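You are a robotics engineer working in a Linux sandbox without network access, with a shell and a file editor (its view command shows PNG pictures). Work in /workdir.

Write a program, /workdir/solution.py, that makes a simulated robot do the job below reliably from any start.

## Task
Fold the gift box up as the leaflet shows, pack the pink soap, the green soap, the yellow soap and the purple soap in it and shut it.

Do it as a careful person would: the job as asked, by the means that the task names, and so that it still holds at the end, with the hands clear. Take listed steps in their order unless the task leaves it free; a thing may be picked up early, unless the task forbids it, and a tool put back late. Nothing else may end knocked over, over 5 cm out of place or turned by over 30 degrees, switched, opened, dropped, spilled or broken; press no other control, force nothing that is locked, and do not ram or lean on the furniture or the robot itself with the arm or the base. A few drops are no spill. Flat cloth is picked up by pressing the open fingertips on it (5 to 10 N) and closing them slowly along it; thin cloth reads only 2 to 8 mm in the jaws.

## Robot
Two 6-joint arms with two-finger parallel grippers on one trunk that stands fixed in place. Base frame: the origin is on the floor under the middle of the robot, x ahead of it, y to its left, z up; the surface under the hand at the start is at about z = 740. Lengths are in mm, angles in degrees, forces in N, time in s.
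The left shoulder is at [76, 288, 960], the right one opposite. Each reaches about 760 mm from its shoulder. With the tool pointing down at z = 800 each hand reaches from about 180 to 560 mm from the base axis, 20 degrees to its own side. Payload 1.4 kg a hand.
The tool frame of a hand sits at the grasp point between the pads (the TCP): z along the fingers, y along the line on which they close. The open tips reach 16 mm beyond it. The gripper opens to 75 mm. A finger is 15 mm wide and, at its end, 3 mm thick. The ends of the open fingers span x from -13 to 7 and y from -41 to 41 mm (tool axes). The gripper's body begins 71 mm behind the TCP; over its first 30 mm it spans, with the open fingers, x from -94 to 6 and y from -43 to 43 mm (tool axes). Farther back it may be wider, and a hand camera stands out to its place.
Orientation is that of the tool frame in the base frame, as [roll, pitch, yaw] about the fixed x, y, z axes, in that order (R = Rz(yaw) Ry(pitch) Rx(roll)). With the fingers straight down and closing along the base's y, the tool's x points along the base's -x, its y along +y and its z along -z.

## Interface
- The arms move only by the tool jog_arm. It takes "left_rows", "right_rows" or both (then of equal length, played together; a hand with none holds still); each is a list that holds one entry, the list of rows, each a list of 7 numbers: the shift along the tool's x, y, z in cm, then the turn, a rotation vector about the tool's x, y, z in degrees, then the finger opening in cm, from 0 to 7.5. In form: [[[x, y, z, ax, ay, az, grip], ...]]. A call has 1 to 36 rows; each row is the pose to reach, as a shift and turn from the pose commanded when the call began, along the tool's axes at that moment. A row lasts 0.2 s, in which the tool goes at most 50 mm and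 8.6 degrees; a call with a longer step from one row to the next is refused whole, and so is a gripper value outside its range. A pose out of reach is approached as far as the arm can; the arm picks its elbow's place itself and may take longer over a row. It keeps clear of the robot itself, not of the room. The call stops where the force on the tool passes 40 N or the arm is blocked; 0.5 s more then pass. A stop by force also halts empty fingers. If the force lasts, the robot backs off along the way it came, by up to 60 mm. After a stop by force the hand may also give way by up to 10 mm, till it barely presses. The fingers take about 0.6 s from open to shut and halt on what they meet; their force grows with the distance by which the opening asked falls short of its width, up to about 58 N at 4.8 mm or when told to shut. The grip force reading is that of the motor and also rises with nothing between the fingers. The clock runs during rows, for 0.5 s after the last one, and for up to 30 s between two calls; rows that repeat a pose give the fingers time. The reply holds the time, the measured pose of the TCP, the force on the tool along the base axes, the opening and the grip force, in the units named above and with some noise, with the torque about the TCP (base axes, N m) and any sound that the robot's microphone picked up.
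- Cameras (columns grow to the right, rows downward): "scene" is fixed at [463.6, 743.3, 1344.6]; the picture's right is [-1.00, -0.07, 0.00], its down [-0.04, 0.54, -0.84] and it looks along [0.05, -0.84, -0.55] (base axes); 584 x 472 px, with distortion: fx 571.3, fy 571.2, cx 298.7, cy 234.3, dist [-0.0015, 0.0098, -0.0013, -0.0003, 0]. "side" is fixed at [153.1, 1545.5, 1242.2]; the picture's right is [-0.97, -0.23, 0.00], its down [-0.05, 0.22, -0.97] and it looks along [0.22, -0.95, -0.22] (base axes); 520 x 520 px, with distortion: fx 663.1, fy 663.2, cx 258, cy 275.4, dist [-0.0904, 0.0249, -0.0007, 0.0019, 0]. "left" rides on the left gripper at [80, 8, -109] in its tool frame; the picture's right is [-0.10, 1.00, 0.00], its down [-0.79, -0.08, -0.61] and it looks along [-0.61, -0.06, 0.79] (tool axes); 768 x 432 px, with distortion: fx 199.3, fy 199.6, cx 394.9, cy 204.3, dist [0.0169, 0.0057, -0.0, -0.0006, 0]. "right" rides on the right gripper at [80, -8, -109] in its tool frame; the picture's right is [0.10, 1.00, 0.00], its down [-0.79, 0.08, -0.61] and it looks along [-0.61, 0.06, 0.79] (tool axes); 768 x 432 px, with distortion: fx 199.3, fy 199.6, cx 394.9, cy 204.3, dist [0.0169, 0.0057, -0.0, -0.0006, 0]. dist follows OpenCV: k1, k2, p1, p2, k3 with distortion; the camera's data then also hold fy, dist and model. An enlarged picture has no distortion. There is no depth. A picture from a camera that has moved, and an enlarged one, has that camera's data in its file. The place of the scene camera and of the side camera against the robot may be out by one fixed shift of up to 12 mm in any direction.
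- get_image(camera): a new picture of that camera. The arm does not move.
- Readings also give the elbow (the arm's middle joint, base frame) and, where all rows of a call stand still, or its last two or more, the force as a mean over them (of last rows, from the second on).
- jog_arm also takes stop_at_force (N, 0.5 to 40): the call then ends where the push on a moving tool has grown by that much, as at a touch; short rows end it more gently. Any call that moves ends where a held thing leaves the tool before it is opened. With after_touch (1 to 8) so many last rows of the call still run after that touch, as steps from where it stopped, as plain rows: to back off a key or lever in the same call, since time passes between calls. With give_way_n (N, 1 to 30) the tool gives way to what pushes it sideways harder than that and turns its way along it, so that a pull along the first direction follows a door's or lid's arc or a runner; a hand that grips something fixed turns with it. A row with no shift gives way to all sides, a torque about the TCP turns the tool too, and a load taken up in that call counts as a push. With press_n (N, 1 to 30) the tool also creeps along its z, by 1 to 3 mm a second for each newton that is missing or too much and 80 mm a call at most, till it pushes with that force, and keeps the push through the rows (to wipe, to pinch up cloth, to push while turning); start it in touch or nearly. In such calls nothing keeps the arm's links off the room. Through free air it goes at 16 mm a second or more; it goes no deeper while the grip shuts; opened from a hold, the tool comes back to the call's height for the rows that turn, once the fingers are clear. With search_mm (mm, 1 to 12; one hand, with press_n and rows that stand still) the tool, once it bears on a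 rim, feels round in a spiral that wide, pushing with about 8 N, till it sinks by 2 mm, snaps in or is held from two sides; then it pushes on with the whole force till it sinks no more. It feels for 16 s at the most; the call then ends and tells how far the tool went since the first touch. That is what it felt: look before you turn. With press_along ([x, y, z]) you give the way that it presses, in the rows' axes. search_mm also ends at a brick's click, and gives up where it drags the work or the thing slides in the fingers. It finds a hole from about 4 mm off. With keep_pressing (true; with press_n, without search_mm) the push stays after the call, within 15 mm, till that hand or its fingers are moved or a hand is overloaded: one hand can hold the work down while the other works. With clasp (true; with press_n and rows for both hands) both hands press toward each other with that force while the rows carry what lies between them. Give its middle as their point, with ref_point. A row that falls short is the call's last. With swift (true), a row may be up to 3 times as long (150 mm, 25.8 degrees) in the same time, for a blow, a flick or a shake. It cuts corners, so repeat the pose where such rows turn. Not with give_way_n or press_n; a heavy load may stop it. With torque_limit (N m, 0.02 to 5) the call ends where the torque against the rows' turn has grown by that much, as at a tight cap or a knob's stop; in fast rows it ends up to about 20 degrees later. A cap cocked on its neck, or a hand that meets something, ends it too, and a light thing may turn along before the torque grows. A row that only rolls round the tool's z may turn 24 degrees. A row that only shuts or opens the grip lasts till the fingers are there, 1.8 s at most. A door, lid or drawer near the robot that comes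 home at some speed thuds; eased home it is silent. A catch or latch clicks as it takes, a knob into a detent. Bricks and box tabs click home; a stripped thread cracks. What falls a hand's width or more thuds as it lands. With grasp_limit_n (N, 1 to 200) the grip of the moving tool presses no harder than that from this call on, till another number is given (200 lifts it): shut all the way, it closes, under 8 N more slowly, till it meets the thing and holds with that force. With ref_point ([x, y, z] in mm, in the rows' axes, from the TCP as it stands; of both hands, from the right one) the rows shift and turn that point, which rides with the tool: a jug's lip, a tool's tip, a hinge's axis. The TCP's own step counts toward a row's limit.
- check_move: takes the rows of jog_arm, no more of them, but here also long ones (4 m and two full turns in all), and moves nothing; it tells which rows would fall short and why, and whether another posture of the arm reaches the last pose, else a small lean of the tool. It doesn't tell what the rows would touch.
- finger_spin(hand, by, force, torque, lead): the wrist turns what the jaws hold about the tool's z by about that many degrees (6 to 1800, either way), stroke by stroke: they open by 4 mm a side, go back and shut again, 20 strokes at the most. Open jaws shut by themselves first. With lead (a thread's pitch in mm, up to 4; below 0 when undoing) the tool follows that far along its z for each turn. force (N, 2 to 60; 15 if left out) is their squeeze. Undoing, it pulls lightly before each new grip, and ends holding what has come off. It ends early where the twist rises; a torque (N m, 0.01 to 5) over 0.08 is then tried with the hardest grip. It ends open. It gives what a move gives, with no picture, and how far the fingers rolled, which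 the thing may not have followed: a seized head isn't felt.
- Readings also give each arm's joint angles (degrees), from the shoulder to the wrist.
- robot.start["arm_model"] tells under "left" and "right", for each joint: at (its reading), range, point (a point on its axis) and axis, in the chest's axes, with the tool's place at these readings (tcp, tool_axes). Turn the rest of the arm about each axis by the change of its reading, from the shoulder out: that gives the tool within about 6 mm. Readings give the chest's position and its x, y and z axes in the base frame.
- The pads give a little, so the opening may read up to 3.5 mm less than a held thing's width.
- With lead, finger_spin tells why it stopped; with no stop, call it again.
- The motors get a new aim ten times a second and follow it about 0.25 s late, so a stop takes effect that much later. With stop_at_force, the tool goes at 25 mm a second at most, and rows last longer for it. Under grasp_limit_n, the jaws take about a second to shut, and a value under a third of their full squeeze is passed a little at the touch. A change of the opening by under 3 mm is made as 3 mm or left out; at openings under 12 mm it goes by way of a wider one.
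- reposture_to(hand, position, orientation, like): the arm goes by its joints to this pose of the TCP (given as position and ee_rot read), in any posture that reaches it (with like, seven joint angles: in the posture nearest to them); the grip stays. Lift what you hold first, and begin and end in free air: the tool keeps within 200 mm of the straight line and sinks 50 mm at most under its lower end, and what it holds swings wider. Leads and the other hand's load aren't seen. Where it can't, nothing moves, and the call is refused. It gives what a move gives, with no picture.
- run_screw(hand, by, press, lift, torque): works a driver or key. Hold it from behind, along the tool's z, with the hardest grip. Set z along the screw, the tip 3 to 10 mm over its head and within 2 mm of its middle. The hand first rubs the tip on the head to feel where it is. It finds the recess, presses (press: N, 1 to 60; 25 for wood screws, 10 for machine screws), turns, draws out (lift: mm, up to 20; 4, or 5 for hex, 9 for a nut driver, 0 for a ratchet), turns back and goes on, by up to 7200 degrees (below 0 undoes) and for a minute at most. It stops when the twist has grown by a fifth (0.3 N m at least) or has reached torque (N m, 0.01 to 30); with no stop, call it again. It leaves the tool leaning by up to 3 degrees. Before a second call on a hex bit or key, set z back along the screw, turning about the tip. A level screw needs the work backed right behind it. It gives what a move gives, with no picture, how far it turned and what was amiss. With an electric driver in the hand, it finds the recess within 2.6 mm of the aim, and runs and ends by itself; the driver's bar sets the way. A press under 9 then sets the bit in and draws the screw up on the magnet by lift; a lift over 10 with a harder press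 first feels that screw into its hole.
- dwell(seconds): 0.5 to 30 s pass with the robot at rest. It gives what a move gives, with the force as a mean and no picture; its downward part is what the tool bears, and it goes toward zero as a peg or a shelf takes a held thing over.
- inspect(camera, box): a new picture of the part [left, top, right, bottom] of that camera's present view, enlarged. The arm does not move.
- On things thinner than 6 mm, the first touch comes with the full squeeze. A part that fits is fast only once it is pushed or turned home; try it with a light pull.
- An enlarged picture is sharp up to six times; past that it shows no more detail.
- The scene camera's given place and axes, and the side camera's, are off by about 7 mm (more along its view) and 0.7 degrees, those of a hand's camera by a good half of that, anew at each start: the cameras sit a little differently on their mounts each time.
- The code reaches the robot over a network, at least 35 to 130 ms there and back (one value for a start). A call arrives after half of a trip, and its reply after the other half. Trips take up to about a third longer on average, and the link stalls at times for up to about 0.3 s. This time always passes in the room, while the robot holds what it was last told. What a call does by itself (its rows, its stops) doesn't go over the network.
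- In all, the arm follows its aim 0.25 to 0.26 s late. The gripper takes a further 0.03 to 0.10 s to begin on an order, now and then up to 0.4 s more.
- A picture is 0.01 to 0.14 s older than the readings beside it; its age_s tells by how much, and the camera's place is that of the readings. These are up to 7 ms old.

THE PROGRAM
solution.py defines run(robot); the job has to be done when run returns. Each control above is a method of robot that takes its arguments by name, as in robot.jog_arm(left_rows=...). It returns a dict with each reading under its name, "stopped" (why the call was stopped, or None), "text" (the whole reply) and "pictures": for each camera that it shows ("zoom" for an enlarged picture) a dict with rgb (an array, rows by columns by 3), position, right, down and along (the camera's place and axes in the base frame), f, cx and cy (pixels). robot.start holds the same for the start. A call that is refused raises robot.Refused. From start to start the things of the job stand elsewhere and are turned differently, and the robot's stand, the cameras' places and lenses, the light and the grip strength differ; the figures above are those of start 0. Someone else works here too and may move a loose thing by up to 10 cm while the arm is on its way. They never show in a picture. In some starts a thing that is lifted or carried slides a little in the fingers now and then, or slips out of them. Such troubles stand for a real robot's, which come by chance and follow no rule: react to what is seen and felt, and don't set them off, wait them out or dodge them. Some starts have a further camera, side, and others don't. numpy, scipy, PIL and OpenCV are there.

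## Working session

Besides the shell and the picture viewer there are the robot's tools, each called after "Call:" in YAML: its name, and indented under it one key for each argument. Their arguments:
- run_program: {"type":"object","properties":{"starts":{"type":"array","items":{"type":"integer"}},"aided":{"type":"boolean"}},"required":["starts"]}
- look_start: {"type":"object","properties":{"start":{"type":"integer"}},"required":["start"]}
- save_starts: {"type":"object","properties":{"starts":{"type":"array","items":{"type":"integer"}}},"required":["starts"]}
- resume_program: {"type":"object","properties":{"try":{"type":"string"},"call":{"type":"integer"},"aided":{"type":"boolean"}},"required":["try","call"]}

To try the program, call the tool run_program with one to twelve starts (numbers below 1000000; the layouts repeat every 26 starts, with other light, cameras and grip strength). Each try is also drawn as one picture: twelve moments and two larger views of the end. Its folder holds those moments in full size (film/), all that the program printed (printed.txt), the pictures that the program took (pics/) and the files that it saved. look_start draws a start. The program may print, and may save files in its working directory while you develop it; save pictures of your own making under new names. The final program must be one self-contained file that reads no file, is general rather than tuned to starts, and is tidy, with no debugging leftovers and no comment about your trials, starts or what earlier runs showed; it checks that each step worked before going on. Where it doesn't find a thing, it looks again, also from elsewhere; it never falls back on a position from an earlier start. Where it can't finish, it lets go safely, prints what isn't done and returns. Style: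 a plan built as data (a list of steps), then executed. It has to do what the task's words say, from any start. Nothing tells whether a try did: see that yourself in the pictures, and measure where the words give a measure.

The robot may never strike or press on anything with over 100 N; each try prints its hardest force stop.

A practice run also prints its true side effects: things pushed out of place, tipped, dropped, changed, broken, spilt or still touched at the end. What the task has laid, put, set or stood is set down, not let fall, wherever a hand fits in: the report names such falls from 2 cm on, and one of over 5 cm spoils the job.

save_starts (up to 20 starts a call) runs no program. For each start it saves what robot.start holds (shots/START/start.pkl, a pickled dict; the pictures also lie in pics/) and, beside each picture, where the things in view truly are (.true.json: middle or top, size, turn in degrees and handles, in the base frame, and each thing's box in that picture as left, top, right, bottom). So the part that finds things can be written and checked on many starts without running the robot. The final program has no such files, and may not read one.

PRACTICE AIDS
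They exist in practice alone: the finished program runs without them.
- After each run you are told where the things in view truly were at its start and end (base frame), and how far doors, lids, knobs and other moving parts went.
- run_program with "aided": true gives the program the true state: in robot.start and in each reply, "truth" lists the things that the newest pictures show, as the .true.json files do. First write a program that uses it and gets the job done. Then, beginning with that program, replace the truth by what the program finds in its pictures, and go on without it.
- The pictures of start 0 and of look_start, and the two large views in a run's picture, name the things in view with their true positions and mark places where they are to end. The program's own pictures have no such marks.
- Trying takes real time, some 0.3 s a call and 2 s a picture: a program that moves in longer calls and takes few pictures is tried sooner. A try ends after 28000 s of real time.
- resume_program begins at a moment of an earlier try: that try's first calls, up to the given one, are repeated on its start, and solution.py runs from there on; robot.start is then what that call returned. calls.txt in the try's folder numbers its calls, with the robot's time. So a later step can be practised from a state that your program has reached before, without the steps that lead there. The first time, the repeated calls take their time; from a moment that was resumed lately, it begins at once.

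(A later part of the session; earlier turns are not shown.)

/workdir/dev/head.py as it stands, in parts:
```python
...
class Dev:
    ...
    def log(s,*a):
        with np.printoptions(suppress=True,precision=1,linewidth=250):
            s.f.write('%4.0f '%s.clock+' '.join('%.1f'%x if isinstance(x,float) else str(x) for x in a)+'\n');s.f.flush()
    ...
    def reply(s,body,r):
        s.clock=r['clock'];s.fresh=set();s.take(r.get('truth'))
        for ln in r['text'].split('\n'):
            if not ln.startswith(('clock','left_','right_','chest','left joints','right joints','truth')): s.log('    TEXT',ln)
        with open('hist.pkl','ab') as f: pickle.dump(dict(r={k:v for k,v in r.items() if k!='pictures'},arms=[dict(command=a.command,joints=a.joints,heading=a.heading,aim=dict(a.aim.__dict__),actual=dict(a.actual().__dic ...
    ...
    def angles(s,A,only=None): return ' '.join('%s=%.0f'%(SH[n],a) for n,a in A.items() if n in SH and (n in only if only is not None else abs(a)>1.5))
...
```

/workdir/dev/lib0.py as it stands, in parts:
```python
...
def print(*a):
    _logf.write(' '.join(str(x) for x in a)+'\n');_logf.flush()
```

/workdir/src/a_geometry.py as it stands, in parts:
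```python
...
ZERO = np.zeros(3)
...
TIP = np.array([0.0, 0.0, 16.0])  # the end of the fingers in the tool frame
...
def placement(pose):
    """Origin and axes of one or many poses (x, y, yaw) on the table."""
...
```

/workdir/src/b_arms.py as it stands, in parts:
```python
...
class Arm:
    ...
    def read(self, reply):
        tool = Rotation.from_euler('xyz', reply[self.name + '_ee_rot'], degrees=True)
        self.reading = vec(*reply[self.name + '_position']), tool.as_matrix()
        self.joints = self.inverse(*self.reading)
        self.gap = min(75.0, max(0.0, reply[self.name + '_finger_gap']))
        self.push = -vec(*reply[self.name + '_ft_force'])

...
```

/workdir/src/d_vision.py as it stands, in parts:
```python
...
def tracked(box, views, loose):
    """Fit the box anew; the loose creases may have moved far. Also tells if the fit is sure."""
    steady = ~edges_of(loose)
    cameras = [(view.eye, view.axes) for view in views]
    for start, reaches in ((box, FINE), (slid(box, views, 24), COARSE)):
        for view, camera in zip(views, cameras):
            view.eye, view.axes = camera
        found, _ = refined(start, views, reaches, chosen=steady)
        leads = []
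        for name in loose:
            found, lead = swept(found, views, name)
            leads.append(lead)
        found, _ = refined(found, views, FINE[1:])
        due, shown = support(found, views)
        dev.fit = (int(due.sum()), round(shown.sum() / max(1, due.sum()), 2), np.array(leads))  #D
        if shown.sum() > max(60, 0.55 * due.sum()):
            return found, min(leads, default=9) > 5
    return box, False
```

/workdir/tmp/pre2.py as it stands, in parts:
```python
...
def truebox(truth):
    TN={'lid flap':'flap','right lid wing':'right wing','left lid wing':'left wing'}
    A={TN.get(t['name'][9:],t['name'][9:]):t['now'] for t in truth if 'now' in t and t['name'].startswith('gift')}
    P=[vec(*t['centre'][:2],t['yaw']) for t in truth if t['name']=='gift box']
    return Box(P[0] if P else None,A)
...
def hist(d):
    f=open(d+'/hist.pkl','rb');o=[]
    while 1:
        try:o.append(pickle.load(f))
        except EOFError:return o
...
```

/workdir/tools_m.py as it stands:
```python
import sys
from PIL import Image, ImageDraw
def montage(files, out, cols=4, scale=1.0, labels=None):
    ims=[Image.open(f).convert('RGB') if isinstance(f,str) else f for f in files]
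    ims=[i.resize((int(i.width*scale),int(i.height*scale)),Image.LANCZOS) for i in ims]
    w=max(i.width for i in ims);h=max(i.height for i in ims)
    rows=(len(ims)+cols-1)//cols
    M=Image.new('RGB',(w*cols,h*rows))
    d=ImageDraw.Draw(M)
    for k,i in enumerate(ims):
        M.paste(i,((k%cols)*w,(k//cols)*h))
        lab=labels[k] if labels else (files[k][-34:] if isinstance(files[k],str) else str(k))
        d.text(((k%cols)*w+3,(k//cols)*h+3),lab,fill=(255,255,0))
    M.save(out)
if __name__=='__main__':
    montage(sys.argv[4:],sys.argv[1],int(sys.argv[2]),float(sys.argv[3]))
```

```bash
cd /workdir; grep -v "TEXT\|settled\| way " runs/061_start22/log.txt | cut -c1-210 | head -130
```

```text
 115 calibrated [-7.6  0.5 -0.1] 24 [1.9 2.6 2.7 2.8] worst 2.0 38
 115 scene [-11.7   3.9  -0.9] 453.0 453.0
 129 MARK 0 
 129 == fold the left side up [393.4 130.5 -90.1] real 181
 132   look [32, 33, 34] (1042, np.float64(0.92), array([], dtype=float64)) [393.4 130.4 -90.1]  err [-7.6  0.4 -0.1] 
 139     down l lag [-1 2 -1] F [-0 1 -19] g 75.0  
 141     squeezed l lag [-1 1 0] F [4 -2 -27] g 68.2 s-=0 
 148     held l lag [2 0 -1] F [5 1 -25] g 63.6 s-=34 
 152   look [35, 36, 37] (1119, np.float64(0.96), array([111.1])) [393.6 132.1 -90.2] s-=14 err [-7.4  1.1 -0.2] 
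 152 == fold the left side up [393.6 132.1 -90.2] real 227
 156   look [38, 39, 40] (1057, np.float64(0.96), array([], dtype=float64)) [393.8 131.8 -90.2]  err [-7.2  0.8 -0.2] 
 161     down l lag [-0 1 -1] F [0 1 -20] g 74.8  
 163     squeezed l lag [-2 1 -1] F [4 -0 -27] g 67.8 s-=15 
 171     held l lag [18 1 -7] F [10 1 -27] g 53.0 s-=49 
 176   look [41, 42, 43] (1107, np.float64(0.97), array([97.1])) [393.9 129.2 -90.4] s-=24 err [-7.1  1.2 -0.4] 
 176 == fold the left side up [393.9 129.2 -90.4] real 271
 179   look [44, 45, 46] (1057, np.float64(0.95), array([], dtype=float64)) [394.  129.  -90.4]  err [-7.   1.  -0.4] 
 187     down l lag [1 3 -1] F [3 3 -21] g 74.4  
 189     squeezed l lag [-1 2 -0] F [5 -2 -27] g 65.2 s-=25 
 198     held l lag [3 0 -1] F [7 -0 -25] g 24.6 s-=102 
 202   look [47, 48, 49] (1111, np.float64(0.92), array([78.6])) [394.  131.  -90.5] s-=56 err [-8.   1.   0.5] 
 202 == fold the left side up [394.  131.  -90.5] real 313
 206   look [50, 51, 52] (1047, np.float64(0.91), array([], dtype=float64)) [394.  130.9 -90.5]  err [-8.   0.9  0.5] 
 214     down l lag [-1 0 -1] F [1 1 -20] g 74.4  
 222     held l lag [3 1 -2] F [1 -1 -19] g 27.2 s-=136 
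 226   look [53, 54, 55] (1072, np.float64(0.93), array([104.2])) [394.  131.9 -90.6] s-=76 err [-8.   0.9  0.4] 
 226   route to [ 394.   191.9 -110.6] holds 1 suits 1.0 of 888 refused 0
 226 == slide to [ 394.  192. -111.] [394.  131.9 -90.6] real 352
 231   look [56, 57, 58] (1020, np.float64(0.95), array([], dtype=float64)) [393.9 131.4 -90.6]  err [-8.1  0.4  0.4] 
 246   look [59, 60, 61] (1042, np.float64(0.93), array([], dtype=float64)) [ 395.9  192.6 -110.6]  err [-8.1  0.6  0.4] 
 246 == fold the right side up [ 395.9  192.6 -110.6] real 385
 251   look [62, 63, 64] (834, np.float64(0.93), array([], dtype=float64)) [ 395.7  192.3 -110.6]  err [-8.3  0.3  0.4] 
 256     down l lag [-0 1 -1] F [0 1 -20] g 74.8  
 258     squeezed l lag [2 2 0] F [-4 -1 -27] g 68.8 s+=0 
 265     held l lag [-2 -1 -1] F [-6 0 -26] g 64.4 s+=34 
 269   look [65, 66, 67] (888, np.float64(0.91), array([121.3])) [ 394.6  190.9 -110.5] s+=15 err [-8.4  0.9  0.5] 
 269 == fold the right side up [ 394.6  190.9 -110.5] real 423
 272   look [68, 69, 70] (862, np.float64(0.93), array([], dtype=float64)) [ 395.4  191.1 -110.5]  err [-7.6  1.1  0.5] 
 280     down l lag [1 3 -1] F [-0 1 -20] g 74.8  
 282     squeezed l lag [2 1 -0] F [-7 0 -27] g 68.2 s+=15 
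 291     held l lag [-11 -1 -6] F [-8 -0 -27] g 53.2 s+=50 
 296   look [71, 72, 73] (769, np.float64(0.95), array([86.7])) [ 399.3  201.1 -110.4] s+=25 err [-8.7  0.1  0.6] 
 296 == fold the right side up [ 399.3  201.1 -110.4] real 469
 299   look [74, 75, 76] (759, np.float64(0.95), array([], dtype=float64)) [ 399.8  201.3 -110.5]  err [-8.2  0.3  0.5] 
 307     down l lag [-0 -1 -1] F [0 1 -19] g 74.8  
 309     squeezed l lag [2 0 -0] F [-4 1 -28] g 67.0 s+=26 
 317     held l lag [-4 0 -1] F [-8 2 -25] g 29.4 s+=98 
 322   look [77, 78, 79] (856, np.float64(0.91), array([151.])) [ 398.4  199.1 -110.1] s+=57 err [-8.6  0.1 -0.1] 
 322 == fold the right side up [ 398.4  199.1 -110.1] real 513
 325   look [80, 81, 82] (850, np.float64(0.92), array([], dtype=float64)) [ 398.6  199.4 -110.2]  err [-8.4  0.4 -0.2] 
 331     down l lag [2 0 -1] F [0 2 -19] g 74.8  
 338     held l lag [-4 1 -2] F [-2 0 -17] g 25.8 s+=139 
 343   look [83, 84, 85] (895, np.float64(0.93), array([130.5])) [ 398.4  198.7 -110.2] s+=81 err [-8.6  0.7 -0.2] 
 346 MARK 1 s+=81 s-=75
 346 == fold the right back ear in [ 398.4  198.7 -110.2] real 551
 359   look [86, 87, 88] (800, np.float64(0.92), array([], dtype=float64)) [ 398.7  199.4 -110.2]  err [-8.3  1.4 -0.2] 
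 376     swept r lag [-1 -9 2] F [2 -4 0] g 0.0 s+=71 be+=145 tilt 1
 384     nudged r lag [-1 -3 1] F [-7 0 -0] g 0.0 s+=92 be+=83 
 389   look [89, 90, 91] (946, np.float64(0.93), array([40.2])) [ 399.5  199.2 -110.2] be+=83 err [-7.5  1.2 -0.2] 
 389   route to [399.5 199.2 -50.2] holds 1 suits 2.0 of 868 refused 0
 389 == slide to [399. 199. -50.] [ 399.5  199.2 -110.2] real 618
 406   look [92, 93, 94] (1011, np.float64(0.92), array([], dtype=float64)) [ 399.   198.8 -110.2]  err [-8.   0.8 -0.2] 
 421   look [95, 96, 97] (1117, np.float64(0.94), array([], dtype=float64)) [399.4 196.8 -50.7]  err [-8.6  1.8  0.3] 
 421 == fold the right front ear in [399.4 196.8 -50.7] real 660
 436   look [98, 99, 100] (775, np.float64(0.9), array([], dtype=float64)) [399.9 195.8 -50.8]  err [-8.1  0.8  0.2] 
 456     swept r lag [3 6 -0] F [1 3 -1] g 0.0 fe+=146 s+=83 
 464     nudged r lag [-0 2 5] F [-3 5 0] g 0.0 fe+=84 s+=92 tilt 2
 469   look [101, 102, 103] (678, np.float64(0.92), array([28.4])) [399.4 196.6 -50.7] fe+=85 err [-8.6  1.6  0.3] 
 469 == fold the left back ear in [399.4 196.6 -50.7] real 739
 489   look [104, 105, 106] (956, np.float64(0.9), array([], dtype=float64)) [399.5 195.9 -50.7]  err [-8.5  0.9  0.3] 
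 507     swept l lag [-0 -7 -0] F [-1 -1 -1] g 0.0 s-=67 be-=142 
 516     nudged l lag [-1 -5 -1] F [3 -1 -0] g 0.0 s-=92 be-=81 tilt 1
 521   look [107, 108, 109] (1020, np.float64(0.88), array([19.])) [401.3 194.  -51.6] be-=81 err [-8.7  1.   0.4] 
 521   route to [481.3 174.  -11.6] holds 1 suits 1.0 of 456 refused 0
 521 == slide to [481. 174. -12.] [401.3 194.  -51.6] real 823
 534   look [110, 111, 112] (1030, np.float64(0.93), array([], dtype=float64)) [401.  193.9 -51.7]  err [-9.   0.9  0.3] 
 548   look [113, 114, 115] (996, np.float64(0.88), array([], dtype=float64)) [483.3 175.1 -12.2]  err [-8.7  1.1 -0.2] 
 548 == fold the left front ear in [483.3 175.1 -12.2] real 865
 564   look [116, 117, 118] (923, np.float64(0.9), array([], dtype=float64)) [483.8 174.7 -12.2]  err [-8.2  0.7 -0.2] 
 584     swept r lag [-0 8 -3] F [-0 1 -1] g 0.0 fe-=144 s-=81 
 592     nudged r lag [-1 3 -1] F [2 -1 -0] g 0.0 fe-=82 s-=92 
 597   look [119, 120, 121] (899, np.float64(0.93), array([40.1])) [483.5 175.4 -12.2] fe-=83 err [-8.5  1.4 -0.2] 
 600 MARK 2 s+=79 s-=78 fe+=84 fe-=83 be+=83 be-=81
 600   route to [383.5 215.4   7.8] holds 1 suits 1.0 of 103 refused 1
 600 == slide to [383. 215.   8.] [483.5 175.4 -12.2] real 943
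 611   look [122, 123, 124] (987, np.float64(0.88), array([], dtype=float64)) [482.7 175.  -12.2]  err [-9.3  1.  -0.2] 
 626   look [125, 126, 127] (960, np.float64(0.91), array([], dtype=float64)) [385.1 214.    6.8]  err [-8.9  0.  -0.2] 
 626 == roll the front wall over the ears [385.1 214.    6.8] real 986
 642   look [128, 129, 130] (847, np.float64(0.9), array([], dtype=float64)) [385.3 215.1   6.9]  err [-8.7  1.1 -0.1] 
 658     under r lag [-1 5 3] F [1 4 2] g 0.0 front=5 fe-=81 top=3 inner=2 fe+=84 s+=89 
 663     up r lag [3 -8 -2] F [2 7 -2] g 0.0 front=91 fe-=92 s-=76 top=12 inner=10 fe+=90 s+=88 
 666     90 r lag [3 -5 2] F [0 0 -6] g 60.2 front=84 fe-=98 s-=90 top=88 inner=17 fe+=89 s+=89 
 671     rolled r lag [7 -9 5] F [-4 -3 -4] g 10.0 front=90 fe-=90 s-=88 top=70 inner=108 fe+=90 s+=89 
 679   look [131, 132, 133] (841, np.float64(0.79), array([49., 31.])) [386.9 222.2   6.7] front=89 inner=108 err [-8.1  1.2 -0.3] top:76 inner:103 fe+:90 fe-:90
 682 MARK 3 front=89 top=81 inner=108 s+=88 s-=89 fe+=82 fe-=82 be+=83 be-=79
 682 == click the tabs into their slots [386.9 222.2   6.7] real 1104
 694   look [134, 135, 136] (957, np.float64(0.78), array([], dtype=float64)) [386.4 222.2   6.7]  err [-8.6  1.2 -0.3] top:76 inner:103 fe+:90 fe-:90
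 701     pressed l lag [0 -1 0] F [0 0 -24] g 0.0 front=90 fe-=90 s-=89 top=91 inner=88 fe+=90 s+=89 
 704   look [137, 138, 139] (977, np.float64(0.79), array([], dtype=float64)) [386.7 222.8   6.7]  err [-8.3  1.8 -0.3] top:91 inner:88 fe+:90 fe-:90
 707 MARK 4 front=88 top=96 inner=84 s+=89 s-=90 fe+=78 fe-=78 be+=83 be-=79
 707 == fold the left wing up [386.7 222.8   6.7] real 1134
 711   look [140, 141, 142] (1096, np.float64(0.81), array([], dtype=float64)) [386.  223.    6.7]  err [-9.   2.  -0.3] fe-:90
 716     down l lag [1 -1 -1] F [3 2 -25] g 74.8  
 717 SETBACK the arm stopped (out of reach)
 724   look [143, 144, 145] (1242, np.float64(0.81), array([31.8])) [379.6 221.9   9.4] w-=0 err [-9.4  1.9  0.4] 
 724 == fold the left wing up [379.6 221.9   9.4] real 1162
 730 SETBACK the arm stopped (out of reach)
 736   look [146, 147, 148] (1342, np.float64(0.8), array([31.6])) [379.7 222.2   9.4] w-=0 err [-9.3  2.2  0.4] 
 736 == fold the left wing up [379.7 222.2   9.4] real 1176
 742   look [149, 150, 151] (1027, np.float64(0.82), array([], dtype=float64)) [379.6 221.7   9.4]  err [-9.4  1.7  0.4] fe-:90
 749     down l lag [1 1 -1] F [1 -1 -20] g 74.8  
 750 SETBACK the arm stopped (out of reach)
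 757   look [152, 153, 154] (1155, np.float64(0.84), array([32.3])) [377.5 220.7  10.5] w-=-0 err [-8.5  1.7  0.5] 
 757 == fold the left wing up [377.5 220.7  10.5] real 1207
 762   look [155, 156, 157] (1069, np.float64(0.81), array([], dtype=float64)) [377.2 220.8  10.5]  err [-8.8  1.8  0.5] inner:88 fe-:90
 770     down l lag [3 0 -0] F [5 1 -25] g 74.8  
 771 SETBACK the arm stopped (out of reach)
 778   look [158, 159, 160] (1215, np.float64(0.83), array([34.3])) [377.5 221.2  10.1] w-=-0 err [-8.5  2.2  0.1] 
 778 == fold the left wing up [377.5 221.2  10.1] real 1240
 784   look [161, 162, 163] (1069, np.float64(0.78), array([], dtype=float64)) [377.5 220.7  10.1]  err [-8.5  1.7  0.1] inner:88
 791     down l lag [-1 0 -1] F [1 -0 -25] g 74.8  
 792 SETBACK the arm stopped (out of reach)
 799   look [164, 165, 166] (1212, np.float64(0.83), array([34.8])) [375.9 220.4  10.6] w-=-0 err [-9.1  2.4 -0.4] 
 799 == fold the left wing up [375.9 220.4  10.6] real 1273
 805   look [167, 168, 169] (1056, np.float64(0.79), array([], dtype=float64)) [376.1 219.   10.6]  err [-8.9  1.  -0.4] inner:88
 813     down l lag [2 -1 -1] F [-0 1 -18] g 74.8  
 814 SETBACK the arm stopped (out of reach)
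 821   look [170, 171, 172] (1260, np.float64(0.8), array([31.4])) [376.2 220.4  10.5] w-=0 err [-8.8  2.4  0.5] 
 821 STUCK it did not work to fold the left wing up
```

```bash
cd /workdir && cut -c1-200 runs/061_start11/log.txt | tail -32; cat runs/061_start*/log.txt | grep "TEXT\|SETBACK" | cut -c6-120 | sed 's/[0-9.]\+/N/g' | sort | uniq -c | sort -rn | head -20; grep -h "calibrated\|scene" runs/061_start*/log.txt
```

```text
 110 calibrated [ 4.9 -2.2  0.1] 24 [1.7 2.4 2.4 2.5] worst 1.7 39
 110 scene [ -2.9 -13.9   8.1] 310.0 298.0
 132 MARK 0 
 132   route to [481.8 217.9  41.1] holds 1 suits 1.0 of 3 refused 0
 132 == slide to [482. 218.  41.] [581.8 177.9  41.1] real 207
 132   way left [] cost 0.0 rating [12.]
 137   look [32, 33, 34] (724, np.float64(0.93), array([], dtype=float64)) [582.1 178.1  41.1]  err [ 5.1 -1.9  0.1] 
 140     settled left 0 [-0.6 -1.2 -0.7]
 147   look [35, 36, 37] (857, np.float64(0.95), array([], dtype=float64)) [496.  208.9  39.8]  err [ 5.  -2.1 -0.2] 
 147 SETBACK there is no good place for the box
 158   look [38, 39, 40] (1022, np.float64(0.98), array([107.1])) [495.9 209.1  39.8] s-=0 err [ 4.9 -1.9 -0.2] 
 158 SETBACK there is no good place for the box
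 158   look [41, 42, 43] (1023, np.float64(0.98), array([110.6])) [495.9 209.3  39.8] s-=0 err [ 4.9 -1.7 -0.2] 
 158 SETBACK there is no good place for the box
 158   look [44, 45, 46] (1023, np.float64(0.98), array([109.7])) [496.  209.3  39.8] s-=0 err [ 5.  -1.7 -0.2] 
 158 SETBACK there is no good place for the box
 158   look [47, 48, 49] (1022, np.float64(0.98), array([108.9])) [496.  209.2  39.8] s-=0 err [ 5.  -1.8 -0.2] 
 158 SETBACK there is no good place for the box
 158   look [50, 51, 52] (1022, np.float64(0.98), array([108.9])) [495.9 209.2  39.8] s-=0 err [ 4.9 -1.8 -0.2] 
 158 SETBACK there is no good place for the box
 158   look [53, 54, 55] (1022, np.float64(0.97), array([107.4])) [495.9 209.2  39.8] s-=0 err [ 4.9 -1.8 -0.2] 
 158 STUCK it did not work to fold the left side up
   1090     TEXT stops so far: N, the hardest at N N
      7 SETBACK the arm stopped (out of reach)
      7     TEXT left hand out of reach, approached as far as the arm can: row N (row N: the arm would meet the robot's bod
      6 SETBACK there is no good place for the box
      3 SETBACK the arm stopped (stopped in row N (right hand): the held thing left the tool; the commanded pose is now th
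      3     TEXT stopped in row N (right hand): the held thing left the tool; the commanded pose is now the measured one
      2 SETBACK the arm stopped (stopped in row N (right hand): the force on the tool passed its limit at N N (the reading
      2     TEXT stopped in row N (right hand): the force on the tool passed its limit at N N (the readings are from after
      2     TEXT right hand out of reach, approached as far as the arm can: row N (row N: the arm would meet the other arm;
      1     TEXT left hand out of reach, approached as far as the arm can: row N (row N: the arm would meet the robot's b
      1     TEXT heard: click, click
 108 calibrated [ 9.1 -3.  -0.7] 24 [1.5 2.3 2.4 2.7] worst 1.3 3
 108 scene [ 19.8 -17.3   7.4] 382.0 375.0
 108 calibrated [-11.4  -1.8  -0.5] 23 [1.8 2.5 2.6 2.7] worst 2.5 14
 108 scene [-11.4   8.9   3. ] 453.0 453.0
 110 calibrated [ 4.9 -2.2  0.1] 24 [1.7 2.4 2.4 2.5] worst 1.7 39
 110 scene [ -2.9 -13.9   8.1] 310.0 298.0
 100 calibrated [-0.9  0.4  0.1] 24 [1.8 2.1 2.5 2.8] worst 2.2 14
 100 scene [1.  5.  1.6] 453.0 453.0
 115 calibrated [-7.6  0.5 -0.1] 24 [1.9 2.6 2.7 2.8] worst 2.0 38
 115 scene [-11.7   3.9  -0.9] 453.0 453.0
 109 calibrated [ 3.  -3.8 -0.5] 24 [1.9 2.1 2.2 2.5] worst 1.9 36
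 109 scene [  3.  -12.5  10.9] 453.0 453.0
```

```bash
cd /workdir && sed -i "s/'right_','chest'/'right_','stops so far','chest'/; s/dev.fit = (int(due.sum()), round(shown.sum() \/ max(1, due.sum()), 2), np.array(leads))/dev.fit = '%d %.2f %s' % (due.sum(), shown.sum() \/ max(1, due.sum()), np.round(leads).astype(int))/" dev/head.py src/d_vision.py; cat > lg <<'EOF'
#!/bin/bash
# lg RUN START FROM [N]
sed -n "/$3/,\$p" /workdir/runs/$1_start$2/log.txt | grep -v "stops so far\|settled" | sed 's/np.float64//g; s/array(\[\], dtype=float64)//; s/array//; s/look \[\([0-9]*\), [0-9, ]*\]/look \1/; s/  */ /g' | cut -c1-${W:-190} | head -${4:-30}
EOF
chmod +x lg; for s in 1 9 0 16; do echo "--- $s"; ./lg 061 $s "== roll" 13; done; grep -h "out of reach, " runs/061_start*/log.txt | cut -c1-400 | sort -k3 | uniq -f 2 | head -5
```

```text
--- 1
 827 == roll the front wall over the ears [370.4 239. 7.2] real 1334
 832 way right [15, 90, -30] cost 6.0 rating [8.5]
 837 way left ['right side', 22, -30, False] cost 3.0 rating [12.]
 843 look 173 (801, (0.88), ) [371. 239.2 7.3] err [-12. -1.8 0.3] 
 856 under r lag [-1 5 2] F [-0 3 1] g 0.0 fe-=79 front=5 top=4 inner=3 s+=89 fe+=79 
 861 up r lag [6 -11 -2] F [2 5 -2] g 0.0 fe-=94 s-=74 front=91 top=20 inner=7 s+=89 fe+=90 
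 864 90 r lag [5 -5 1] F [4 3 -8] g 60.2 fe-=99 s-=90 front=84 top=89 inner=15 s+=89 fe+=89 
 869 rolled r lag [6 -15 5] F [1 2 -6] g 20.5 fe-=90 s-=89 front=89 top=89 inner=73 s+=89 fe+=90 
 878 look 176 (629, (0.87), ([66. , 25.2])) [371.5 244.4 7.9] front=88 inner=100 err [-10.5 -0.6 -0.1] top:70 inner:106 fe+:90 fe-:90
 880 MARK 3 front=88 top=79 inner=100 s+=89 s-=88 fe+=83 fe-=82 be+=80 be-=85
 880 == click the tabs into their slots [371.5 244.4 7.9] real 1453
 886 way left [] cost 0.0 rating [12.]
 893 look 179 (850, (0.77), ) [370.7 245.2 7.9] err [-11.3 0.2 -0.1] top:70 fe+:90 fe-:90
--- 9
1215 == roll the front wall over the ears [457.5 49.5 15.3] real 1883
1215 way right [-15, 90, -10] cost 2.0 rating [4.]
1218 way left ['left side', 22, -30, False] cost 3.0 rating [3.8]
1222 look 233 (971, (0.88), ) [457.9 50.1 15.3] err [ 2.9 -3.9 -0.7] 
1238 under r lag [1 -0 -0] F [1 2 1] g 0.0 s-=88 fe-=86 front=11 top=6 inner=5 fe+=80 
1242 up r lag [2 -4 -1] F [0 4 -3] g 0.0 s-=87 fe-=92 front=91 top=14 inner=11 s+=76 fe+=93 
1246 90 r lag [2 -6 2] F [0 -1 -5] g 60.3 s-=88 fe-=90 front=88 top=79 inner=20 s+=88 fe+=100 
1251 rolled r lag [5 -1 4] F [3 1 -6] g 8.5 s-=88 fe-=90 front=90 top=72 inner=108 s+=88 fe+=90 
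1259 look 236 (773, (0.86), ([46.6, 21.2])) [457.9 52.7 15.1] front=50 inner=24 err [ 2.9 -4.3 -0.9] top:46 inner:61
1259 == roll the front wall over the ears [457.9 52.7 15.1] real 1980
1270 way right [-15, 90, -10] cost 2.0 rating [5.7]
1274 way left ['left side', 22, -30, False] cost 3.0 rating [4.2]
1278 look 239 (888, (0.86), ) [457.5 53.3 15. ] err [ 2.5 -3.7 -1. ] front:51 top:46 inner:61
--- 0
 558 == roll the front wall over the ears [423.6 92.5 -14.3] real 914
 570 way right [-15, 90, 0] cost 0.0 rating [12.]
 575 way left ['left side', 22, -30, True] cost 3.0 rating [12.]
 582 look 122 (820, (0.95), ) [423.1 92.9 -14.3] err [ 8.1 -3.1 -0.3] 
 597 under r lag [-1 3 3] F [-0 2 1] g 0.0 s-=89 fe+=78 front=6 top=4 inner=3 fe-=81 
 601 up r lag [0 -5 2] F [-3 1 -1] g 0.0 s+=75 s-=88 fe+=92 front=91 top=12 inner=9 fe-=90 
 605 90 r lag [-1 -3 2] F [-1 -1 -5] g 60.7 s+=89 s-=88 fe+=96 front=82 top=88 inner=14 fe-=89 
 609 rolled r lag [-0 -11 4] F [-1 -0 -6] g 20.7 s+=90 s-=90 fe+=90 front=89 top=95 inner=65 fe-=90 
 616 look 125 (512, (0.89), ([45.8, 11.8])) [425.7 99.6 -13.1] front=65 inner=18 err [ 8.7 -3.4 -0.1] top:61 inner:39 fe+:84 fe-:84
 616 == roll the front wall over the ears [425.7 99.6 -13.1] real 1035
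 631 way right [-15, 90, 0] cost 0.0 rating [12.]
 635 way left ['left side', 22, -30, True] cost 3.0 rating [12.]
 642 look 128 (739, (0.85), ) [427.6 104.9 -13. ] err [ 8.6 -2.1 -0. ] top:53 inner:35 fe-:81 be-:82
--- 16
 644 == roll the front wall over the ears [424.3 154.8 -20.2] real 1055
 648 way right [-15, 90, -10] cost 2.0 rating [12.]
 653 way left ['left side', 22, -30, True] cost 3.0 rating [12.]
 657 look 146 (975, (0.93), ) [423.7 154.4 -20.2] err [-2.3 0.4 -0.2] 
 670 under r lag [-4 4 6] F [-1 4 1] g 0.0 inner=4 top=4 front=5 fe-=82 fe+=82 s-=87 
 675 up r lag [-0 -6 -1] F [2 8 -1] g 0.0 inner=11 top=14 front=91 fe-=90 fe+=92 s-=87 s+=77 
 678 90 r lag [-0 -7 -2] F [-1 -1 -6] g 60.5 inner=16 top=78 front=86 fe-=89 fe+=97 s-=87 s+=87 
 684 rolled r lag [0 -6 6] F [2 1 -5] g 8.8 inner=108 top=72 front=90 fe-=90 fe+=90 s-=88 s+=88 
 691 look 149 (731, (0.92), ([42.8, 28.2])) [430.8 160.3 -18.9] front=54 inner=41 err [-1.2 1.3 0.1] top:44 inner:63
 691 route to [430.8 140.3 -18.9] holds 1 suits 1.0 of 100 refused 0
 691 == slide to [431. 140. -19.] [430.8 160.3 -18.9] real 1171
 702 way left ['left side', 0, 0, True] cost 0.0 rating [12.]
 704 look 152 (936, (0.87), ) [431.1 160.9 -19.1] err [-1.9 0.9 -0.1] top:42 inner:60
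 814     TEXT left hand out of reach, approached as far as the arm can: row 1 (row 1: the arm would meet the robot's body; short by 12.0 mm and 3.0 degrees)
 771     TEXT left hand out of reach, approached as far as the arm can: row 1 (row 1: the arm would meet the robot's body; short by 18.0 mm and 4.0 degrees)
 750     TEXT left hand out of reach, approached as far as the arm can: row 1 (row 1: the arm would meet the robot's body; short by 20.0 mm and 4.0 degrees)
 731     TEXT left hand out of reach, approached as far as the arm can: row 1 (row 1: the arm would meet the robot's body; short by 3.0 mm and 1.0 degrees)
 732     TEXT left hand out of reach, approached as far as the arm can: row 1 (row 1: the arm would meet the robot's body; short by 4.0 mm and 1.0 degrees)
```

```bash
cd /workdir && cat > tmp/h.py <<'EOF'
"""h.py run start t0 t1 hand names"""
exec(open('/workdir/tmp/pre2.py').read())
SH={'front wall':'front','wall top':'top','inner wall':'inner','back wall':'back','right side':'s+','left side':'s-','right front ear':'fe+','left front ear':'fe-','right back ear':'be+','left back ear':'be-','right wing':'w+','left wing':'w-','lid':'lid','flap':'flap'}
d=glob.glob(f'/workdir/runs/{sys.argv[1]}_start{sys.argv[2]}')[0];t0,t1=map(float,sys.argv[3:5]);P=None
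cal=[l for l in open(d+'/log.txt') if ' err [' in l and float(l.split()[0])<t0+1];off=np.array(cal[-1].split('err [')[1].split(']')[0].split(),float) if cal else ZERO
for h in hist(d):
    r=h['r']
    if not r.get('truth'): continue
    b=truebox(r['truth']);P=b.pose if b.pose is not None else P
    if t0<=r['clock']<=t1:
        o,B=placement(P+off);s='%.1f'%r['clock'];f=lambda v:'[%.0f %.0f %.0f]'%tuple(B.T@v)
        for c in sys.argv[5]:
            a=h['arms'][c=='r'];n=('left','right')[c=='r'];x=a['actual'];tip=x['point']+x['axes']@(TIP-x['at'])
            s+=f" {c} tip{f(tip-o)} z{f(x['axes'][:,2]*57)} lag{f(a['aim']['point']-x['point'])} F{f(-np.array(r[n+'_ft_force']))} g{r[n+'_finger_gap']:.0f}"
        tl=[t['tilt'] for t in r['truth'] if t['name']=='gift box']
        print(s,'|',' '.join('%s=%.0f'%(SH[n],a) for n,a in b.angles.items() if SH[n] in sys.argv[6:]),P,tl[0] if tl and tl[0] else '','CLICK' if 'click' in r['text'] else '')
EOF
for a in "22 665 680" "9 1245 1260" "16 677 692" "1 863 902" "0 604 616"; do python3 tmp/h.py 061 $a r front top inner s+ s-; echo; done
```

```text
666.1 r tip[11 -56 38] z[28 22 -45] lag[3 -5 2] F[0 0 -6] g60 | top=88 front=84 inner=17 s+=89 s-=90 [395. 223.   6.]  
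669.6 r tip[7 -54 14] z[27 3 -50] lag[6 -13 6] F[4 3 -6] g22 | inner=68 front=89 top=93 s+=89 s-=90 [395. 223.   7.]  
671.2 r tip[6 -58 15] z[27 2 -50] lag[7 -9 5] F[-4 -3 -4] g10 | inner=108 front=90 top=70 s+=89 s-=88 [395. 223.   7.]  
672.5 r tip[5 -59 13] z[27 1 -50] lag[0 2 2] F[7 9 0] g9 | front=90 inner=106 top=74 s+=89 s-=88 [395. 222.   7.]  
673.7 r tip[4 -60 13] z[27 1 -50] lag[1 0 -0] F[7 7 -0] g30 | front=90 inner=104 top=75 s+=88 s-=88 [395. 222.   7.]  
675.0 r tip[-18 -61 56] z[27 1 -50] lag[-1 1 1] F[-7 -9 0] g30 | top=75 s+=88 inner=104 front=90 s-=88 [395. 222.   7.]  
676.3 r tip[-18 -60 55] z[27 1 -50] lag[-0 0 2] F[-3 -4 0] g30 | top=75 s+=89 inner=104 front=90 s-=88 [395. 221.   7.] 1 
677.8 r tip[-18 -60 55] z[27 1 -50] lag[0 0 2] F[-2 -2 -0] g30 | top=76 s+=89 inner=103 front=90 s-=88 [395. 221.   7.]  
679.0 r tip[-19 -60 55] z[27 1 -50] lag[0 0 2] F[-1 -0 0] g30 | top=76 inner=103 front=90 s+=89 s-=88 [395. 221.   7.]  

1246.0 r tip[-17 -49 37] z[9 24 -51] lag[2 -6 2] F[0 -1 -5] g60 | top=79 inner=20 front=88 s-=88 s+=88 [454.  57.  16.]  
1249.5 r tip[-20 -53 17] z[8 2 -56] lag[5 -8 3] F[-1 -0 -6] g18 | inner=82 front=89 top=84 s-=89 s+=89 [454.  57.  16.] 1 
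1251.2 r tip[-19 -60 16] z[9 0 -56] lag[5 -1 4] F[3 1 -6] g8 | inner=108 front=90 top=72 s-=88 s+=88 [454.  57.  16.]  
1252.1 r tip[-21 -58 16] z[9 0 -56] lag[1 -2 0] F[-7 -2 0] g8 | inner=108 front=90 top=72 s-=88 s+=88 [454.  57.  16.]  
1253.5 r tip[-23 -58 16] z[8 0 -56] lag[2 -0 0] F[2 1 -0] g30 | inner=108 front=90 top=70 s-=88 s+=88 [454.  57.  16.]  
1254.9 r tip[-28 -58 68] z[9 0 -56] lag[-0 0 -3] F[-8 -2 1] g30 | s-=88 top=70 inner=108 front=90 s+=88 [454.  57.  16.]  
1256.2 r tip[-29 -59 69] z[8 0 -56] lag[1 1 -3] F[1 1 -0] g30 | s-=88 inner=61 top=46 front=51 s+=80 [454.  57.  16.]  
1257.5 r tip[-30 -59 69] z[8 0 -56] lag[1 1 -3] F[1 -0 1] g30 | s-=78 inner=61 top=46 front=51 s+=80 [455.  57.  16.]  
1258.6 r tip[-30 -59 69] z[8 0 -56] lag[1 1 -3] F[-0 1 0] g30 | inner=61 top=46 front=51 s-=78 s+=80 [455.  57.  16.]  

677.0 r tip[-19 -56 73] z[11 31 -46] lag[-0 -16 -10] F[-2 -2 -2] g60 | inner=14 top=30 s-=87 front=91 s+=77 [432. 160. -19.]  
678.4 r tip[-19 -53 41] z[11 25 -50] lag[-0 -7 -2] F[-1 -1 -6] g60 | top=78 inner=16 front=86 s-=87 s+=87 [432. 160. -19.]  
682.3 r tip[-18 -58 15] z[10 1 -56] lag[-2 -8 5] F[-1 -4 -3] g12 | inner=105 front=90 top=70 s-=88 s+=88 [432. 160. -19.]  
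684.0 r tip[-20 -58 14] z[10 1 -56] lag[-0 -6 6] F[2 1 -5] g9 | inner=108 front=90 top=72 s-=88 s+=88 [432. 159. -19.]  
685.3 r tip[-20 -58 15] z[11 1 -56] lag[-0 -0 -1] F[-4 -11 0] g9 | inner=108 front=90 top=72 s-=88 s+=88 [432. 159. -19.] 1 
686.7 r tip[-20 -52 14] z[11 2 -56] lag[0 -6 1] F[-4 -8 2] g30 | inner=94 front=88 top=64 s-=87 s+=88 [432. 159. -19.]  
687.8 r tip[-29 -61 65] z[11 1 -56] lag[-0 2 -1] F[-4 -10 0] g30 | inner=63 s-=87 top=44 front=58 s+=82 [432. 159. -19.]  
689.0 r tip[-29 -60 65] z[11 1 -56] lag[0 1 -1] F[-2 -3 -1] g30 | inner=63 s-=87 top=44 front=56 s+=81 [432. 159. -19.]  
690.3 r tip[-29 -60 65] z[11 1 -56] lag[0 1 -1] F[-1 -2 0] g30 | inner=63 s-=83 top=44 front=56 s+=81 [432. 159. -19.]  
691.3 r tip[-29 -60 65] z[11 1 -56] lag[0 1 -1] F[-1 -3 -1] g30 | inner=63 top=44 front=56 s-=81 s+=81 [432. 159. -19.]  

863.1 r tip[7 -55 71] z[28 27 -41] lag[6 -19 -9] F[-1 -0 -3] g60 | inner=13 top=33 s+=89 front=91 s-=75 [383. 249.   8.]  
864.5 r tip[8 -55 38] z[28 21 -45] lag[5 -5 1] F[4 3 -8] g60 | top=89 front=84 inner=15 s+=89 s-=90 [383. 249.   8.]  
867.9 r tip[8 -50 17] z[27 3 -50] lag[4 -16 3] F[6 6 -6] g22 | inner=67 front=89 top=94 s+=90 s-=90 [383. 249.   8.]  
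869.2 r tip[8 -52 15] z[27 3 -50] lag[5 -15 5] F[1 2 -6] g20 | inner=73 front=89 top=89 s+=89 s-=89 [383. 249.   8.]  
871.8 r tip[5 -58 12] z[27 1 -50] lag[3 6 3] F[-7 -9 0] g9 | inner=109 front=90 top=71 s+=89 s-=88 [383. 249.   8.]  
873.0 r tip[5 -59 14] z[27 1 -50] lag[0 1 -1] F[1 2 0] g30 | front=90 inner=106 top=70 s+=89 s-=88 [383. 249.   8.]  
874.0 r tip[-14 -57 66] z[27 1 -50] lag[-4 -2 -10] F[5 5 -1] g30 | s+=89 top=70 inner=106 front=90 s-=88 [383. 249.   8.]  
875.2 r tip[-14 -53 66] z[27 2 -50] lag[-2 -3 -10] F[-2 -1 -1] g30 | top=70 s+=89 inner=106 front=90 s-=88 [382. 245.   8.] 1 
876.6 r tip[-14 -53 66] z[27 1 -50] lag[-2 -3 -10] F[-1 -1 -2] g30 | top=70 s+=89 inner=106 front=90 s-=88 [382. 245.   8.]  
877.7 r tip[-14 -53 66] z[27 1 -50] lag[-2 -3 -10] F[-1 -1 -1] g30 | top=70 inner=106 front=90 s+=89 s-=88 [382. 245.   8.]  
880.3 r tip[-14 -53 66] z[27 1 -50] lag[-2 -2 -9] F[-0 -2 -1] g30 | top=70 inner=106 front=90 s+=89 s-=88 [382. 245.   8.]  
886.4 r tip[-119 -685 233] z[8 -5 -56] lag[5 -2 -3] F[-1 1 0] g74 | s+=89 top=70 inner=106 front=90 [382. 245.   8.]  
892.8 r tip[-119 -685 233] z[8 -5 -56] lag[5 -2 -3] F[-0 -1 0] g74 | top=70 inner=106 front=90 s+=89 s-=88 [382. 245.   8.]  
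895.0 r tip[-119 -685 233] z[8 -5 -56] lag[5 -2 -3] F[-1 0 -1] g74 | top=70 inner=106 front=90 s+=89 s-=88 [382. 245.   8.]  
896.0 r tip[-119 -685 233] z[8 -5 -56] lag[5 -2 -3] F[-0 0 0] g74 | top=70 inner=106 front=90 s-=88 s+=89 [382. 245.   8.]  
897.0 r tip[-119 -685 233] z[8 -5 -56] lag[5 -2 -3] F[0 -1 -1] g74 | top=70 inner=106 front=90 s+=89 s-=88 [382. 245.   8.]  
898.0 r tip[-119 -685 233] z[8 -5 -56] lag[5 -2 -3] F[-1 -0 0] g74 | top=70 inner=106 front=90 s-=88 s+=89 [382. 245.   8.]  
899.5 r tip[-119 -685 233] z[8 -5 -56] lag[5 -2 -3] F[0 -0 0] g74 | top=71 inner=105 front=90 s-=88 s+=89 [382. 245.   8.]  
900.6 r tip[-119 -685 233] z[8 -5 -56] lag[5 -2 -3] F[0 0 -0] g74 | top=71 inner=105 front=90 s-=88 s+=89 [382. 245.   8.]  
902.0 r tip[-119 -685 233] z[8 -5 -56] lag[5 -2 -3] F[0 1 -0] g74 | top=71 inner=105 front=90 s-=88 s+=89 [382. 245.   8.]  

604.6 r tip[-14 -56 37] z[1 25 -51] lag[-1 -3 2] F[-1 -1 -5] g61 | top=88 front=82 inner=14 s-=88 s+=89 [416. 103. -13.]  
608.0 r tip[-15 -54 16] z[-0 3 -57] lag[-0 -11 4] F[1 1 -6] g21 | inner=64 front=89 top=96 s-=90 s+=90 [416. 103. -13.]  
609.4 r tip[-15 -54 16] z[-0 3 -57] lag[-0 -11 4] F[-1 -0 -6] g21 | inner=65 front=89 top=95 s-=90 s+=90 [416. 103. -13.]  
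610.1 r tip[-16 -51 15] z[-0 3 -57] lag[1 -3 0] F[-6 -5 -1] g21 | inner=66 front=89 top=94 s-=90 s+=90 [416. 103. -13.]  
611.5 r tip[-16 -49 15] z[-0 4 -57] lag[-0 -2 0] F[-1 -2 -1] g30 | inner=59 front=88 top=91 s-=90 s+=90 [416. 103. -13.]  
612.4 r tip[-18 -55 61] z[-1 3 -57] lag[2 1 5] F[-0 -1 1] g30 | inner=39 s-=89 top=62 front=67 s+=83 [416. 103. -13.]  
613.6 r tip[-18 -54 62] z[-1 3 -57] lag[2 1 4] F[-1 -0 1] g30 | inner=39 s-=89 top=61 front=66 s+=82 [416. 103. -13.]  
615.0 r tip[-19 -55 62] z[-1 3 -57] lag[2 1 4] F[-1 -1 -0] g30 | inner=39 s-=85 top=61 front=65 s+=82 [417. 103. -13.]  
```

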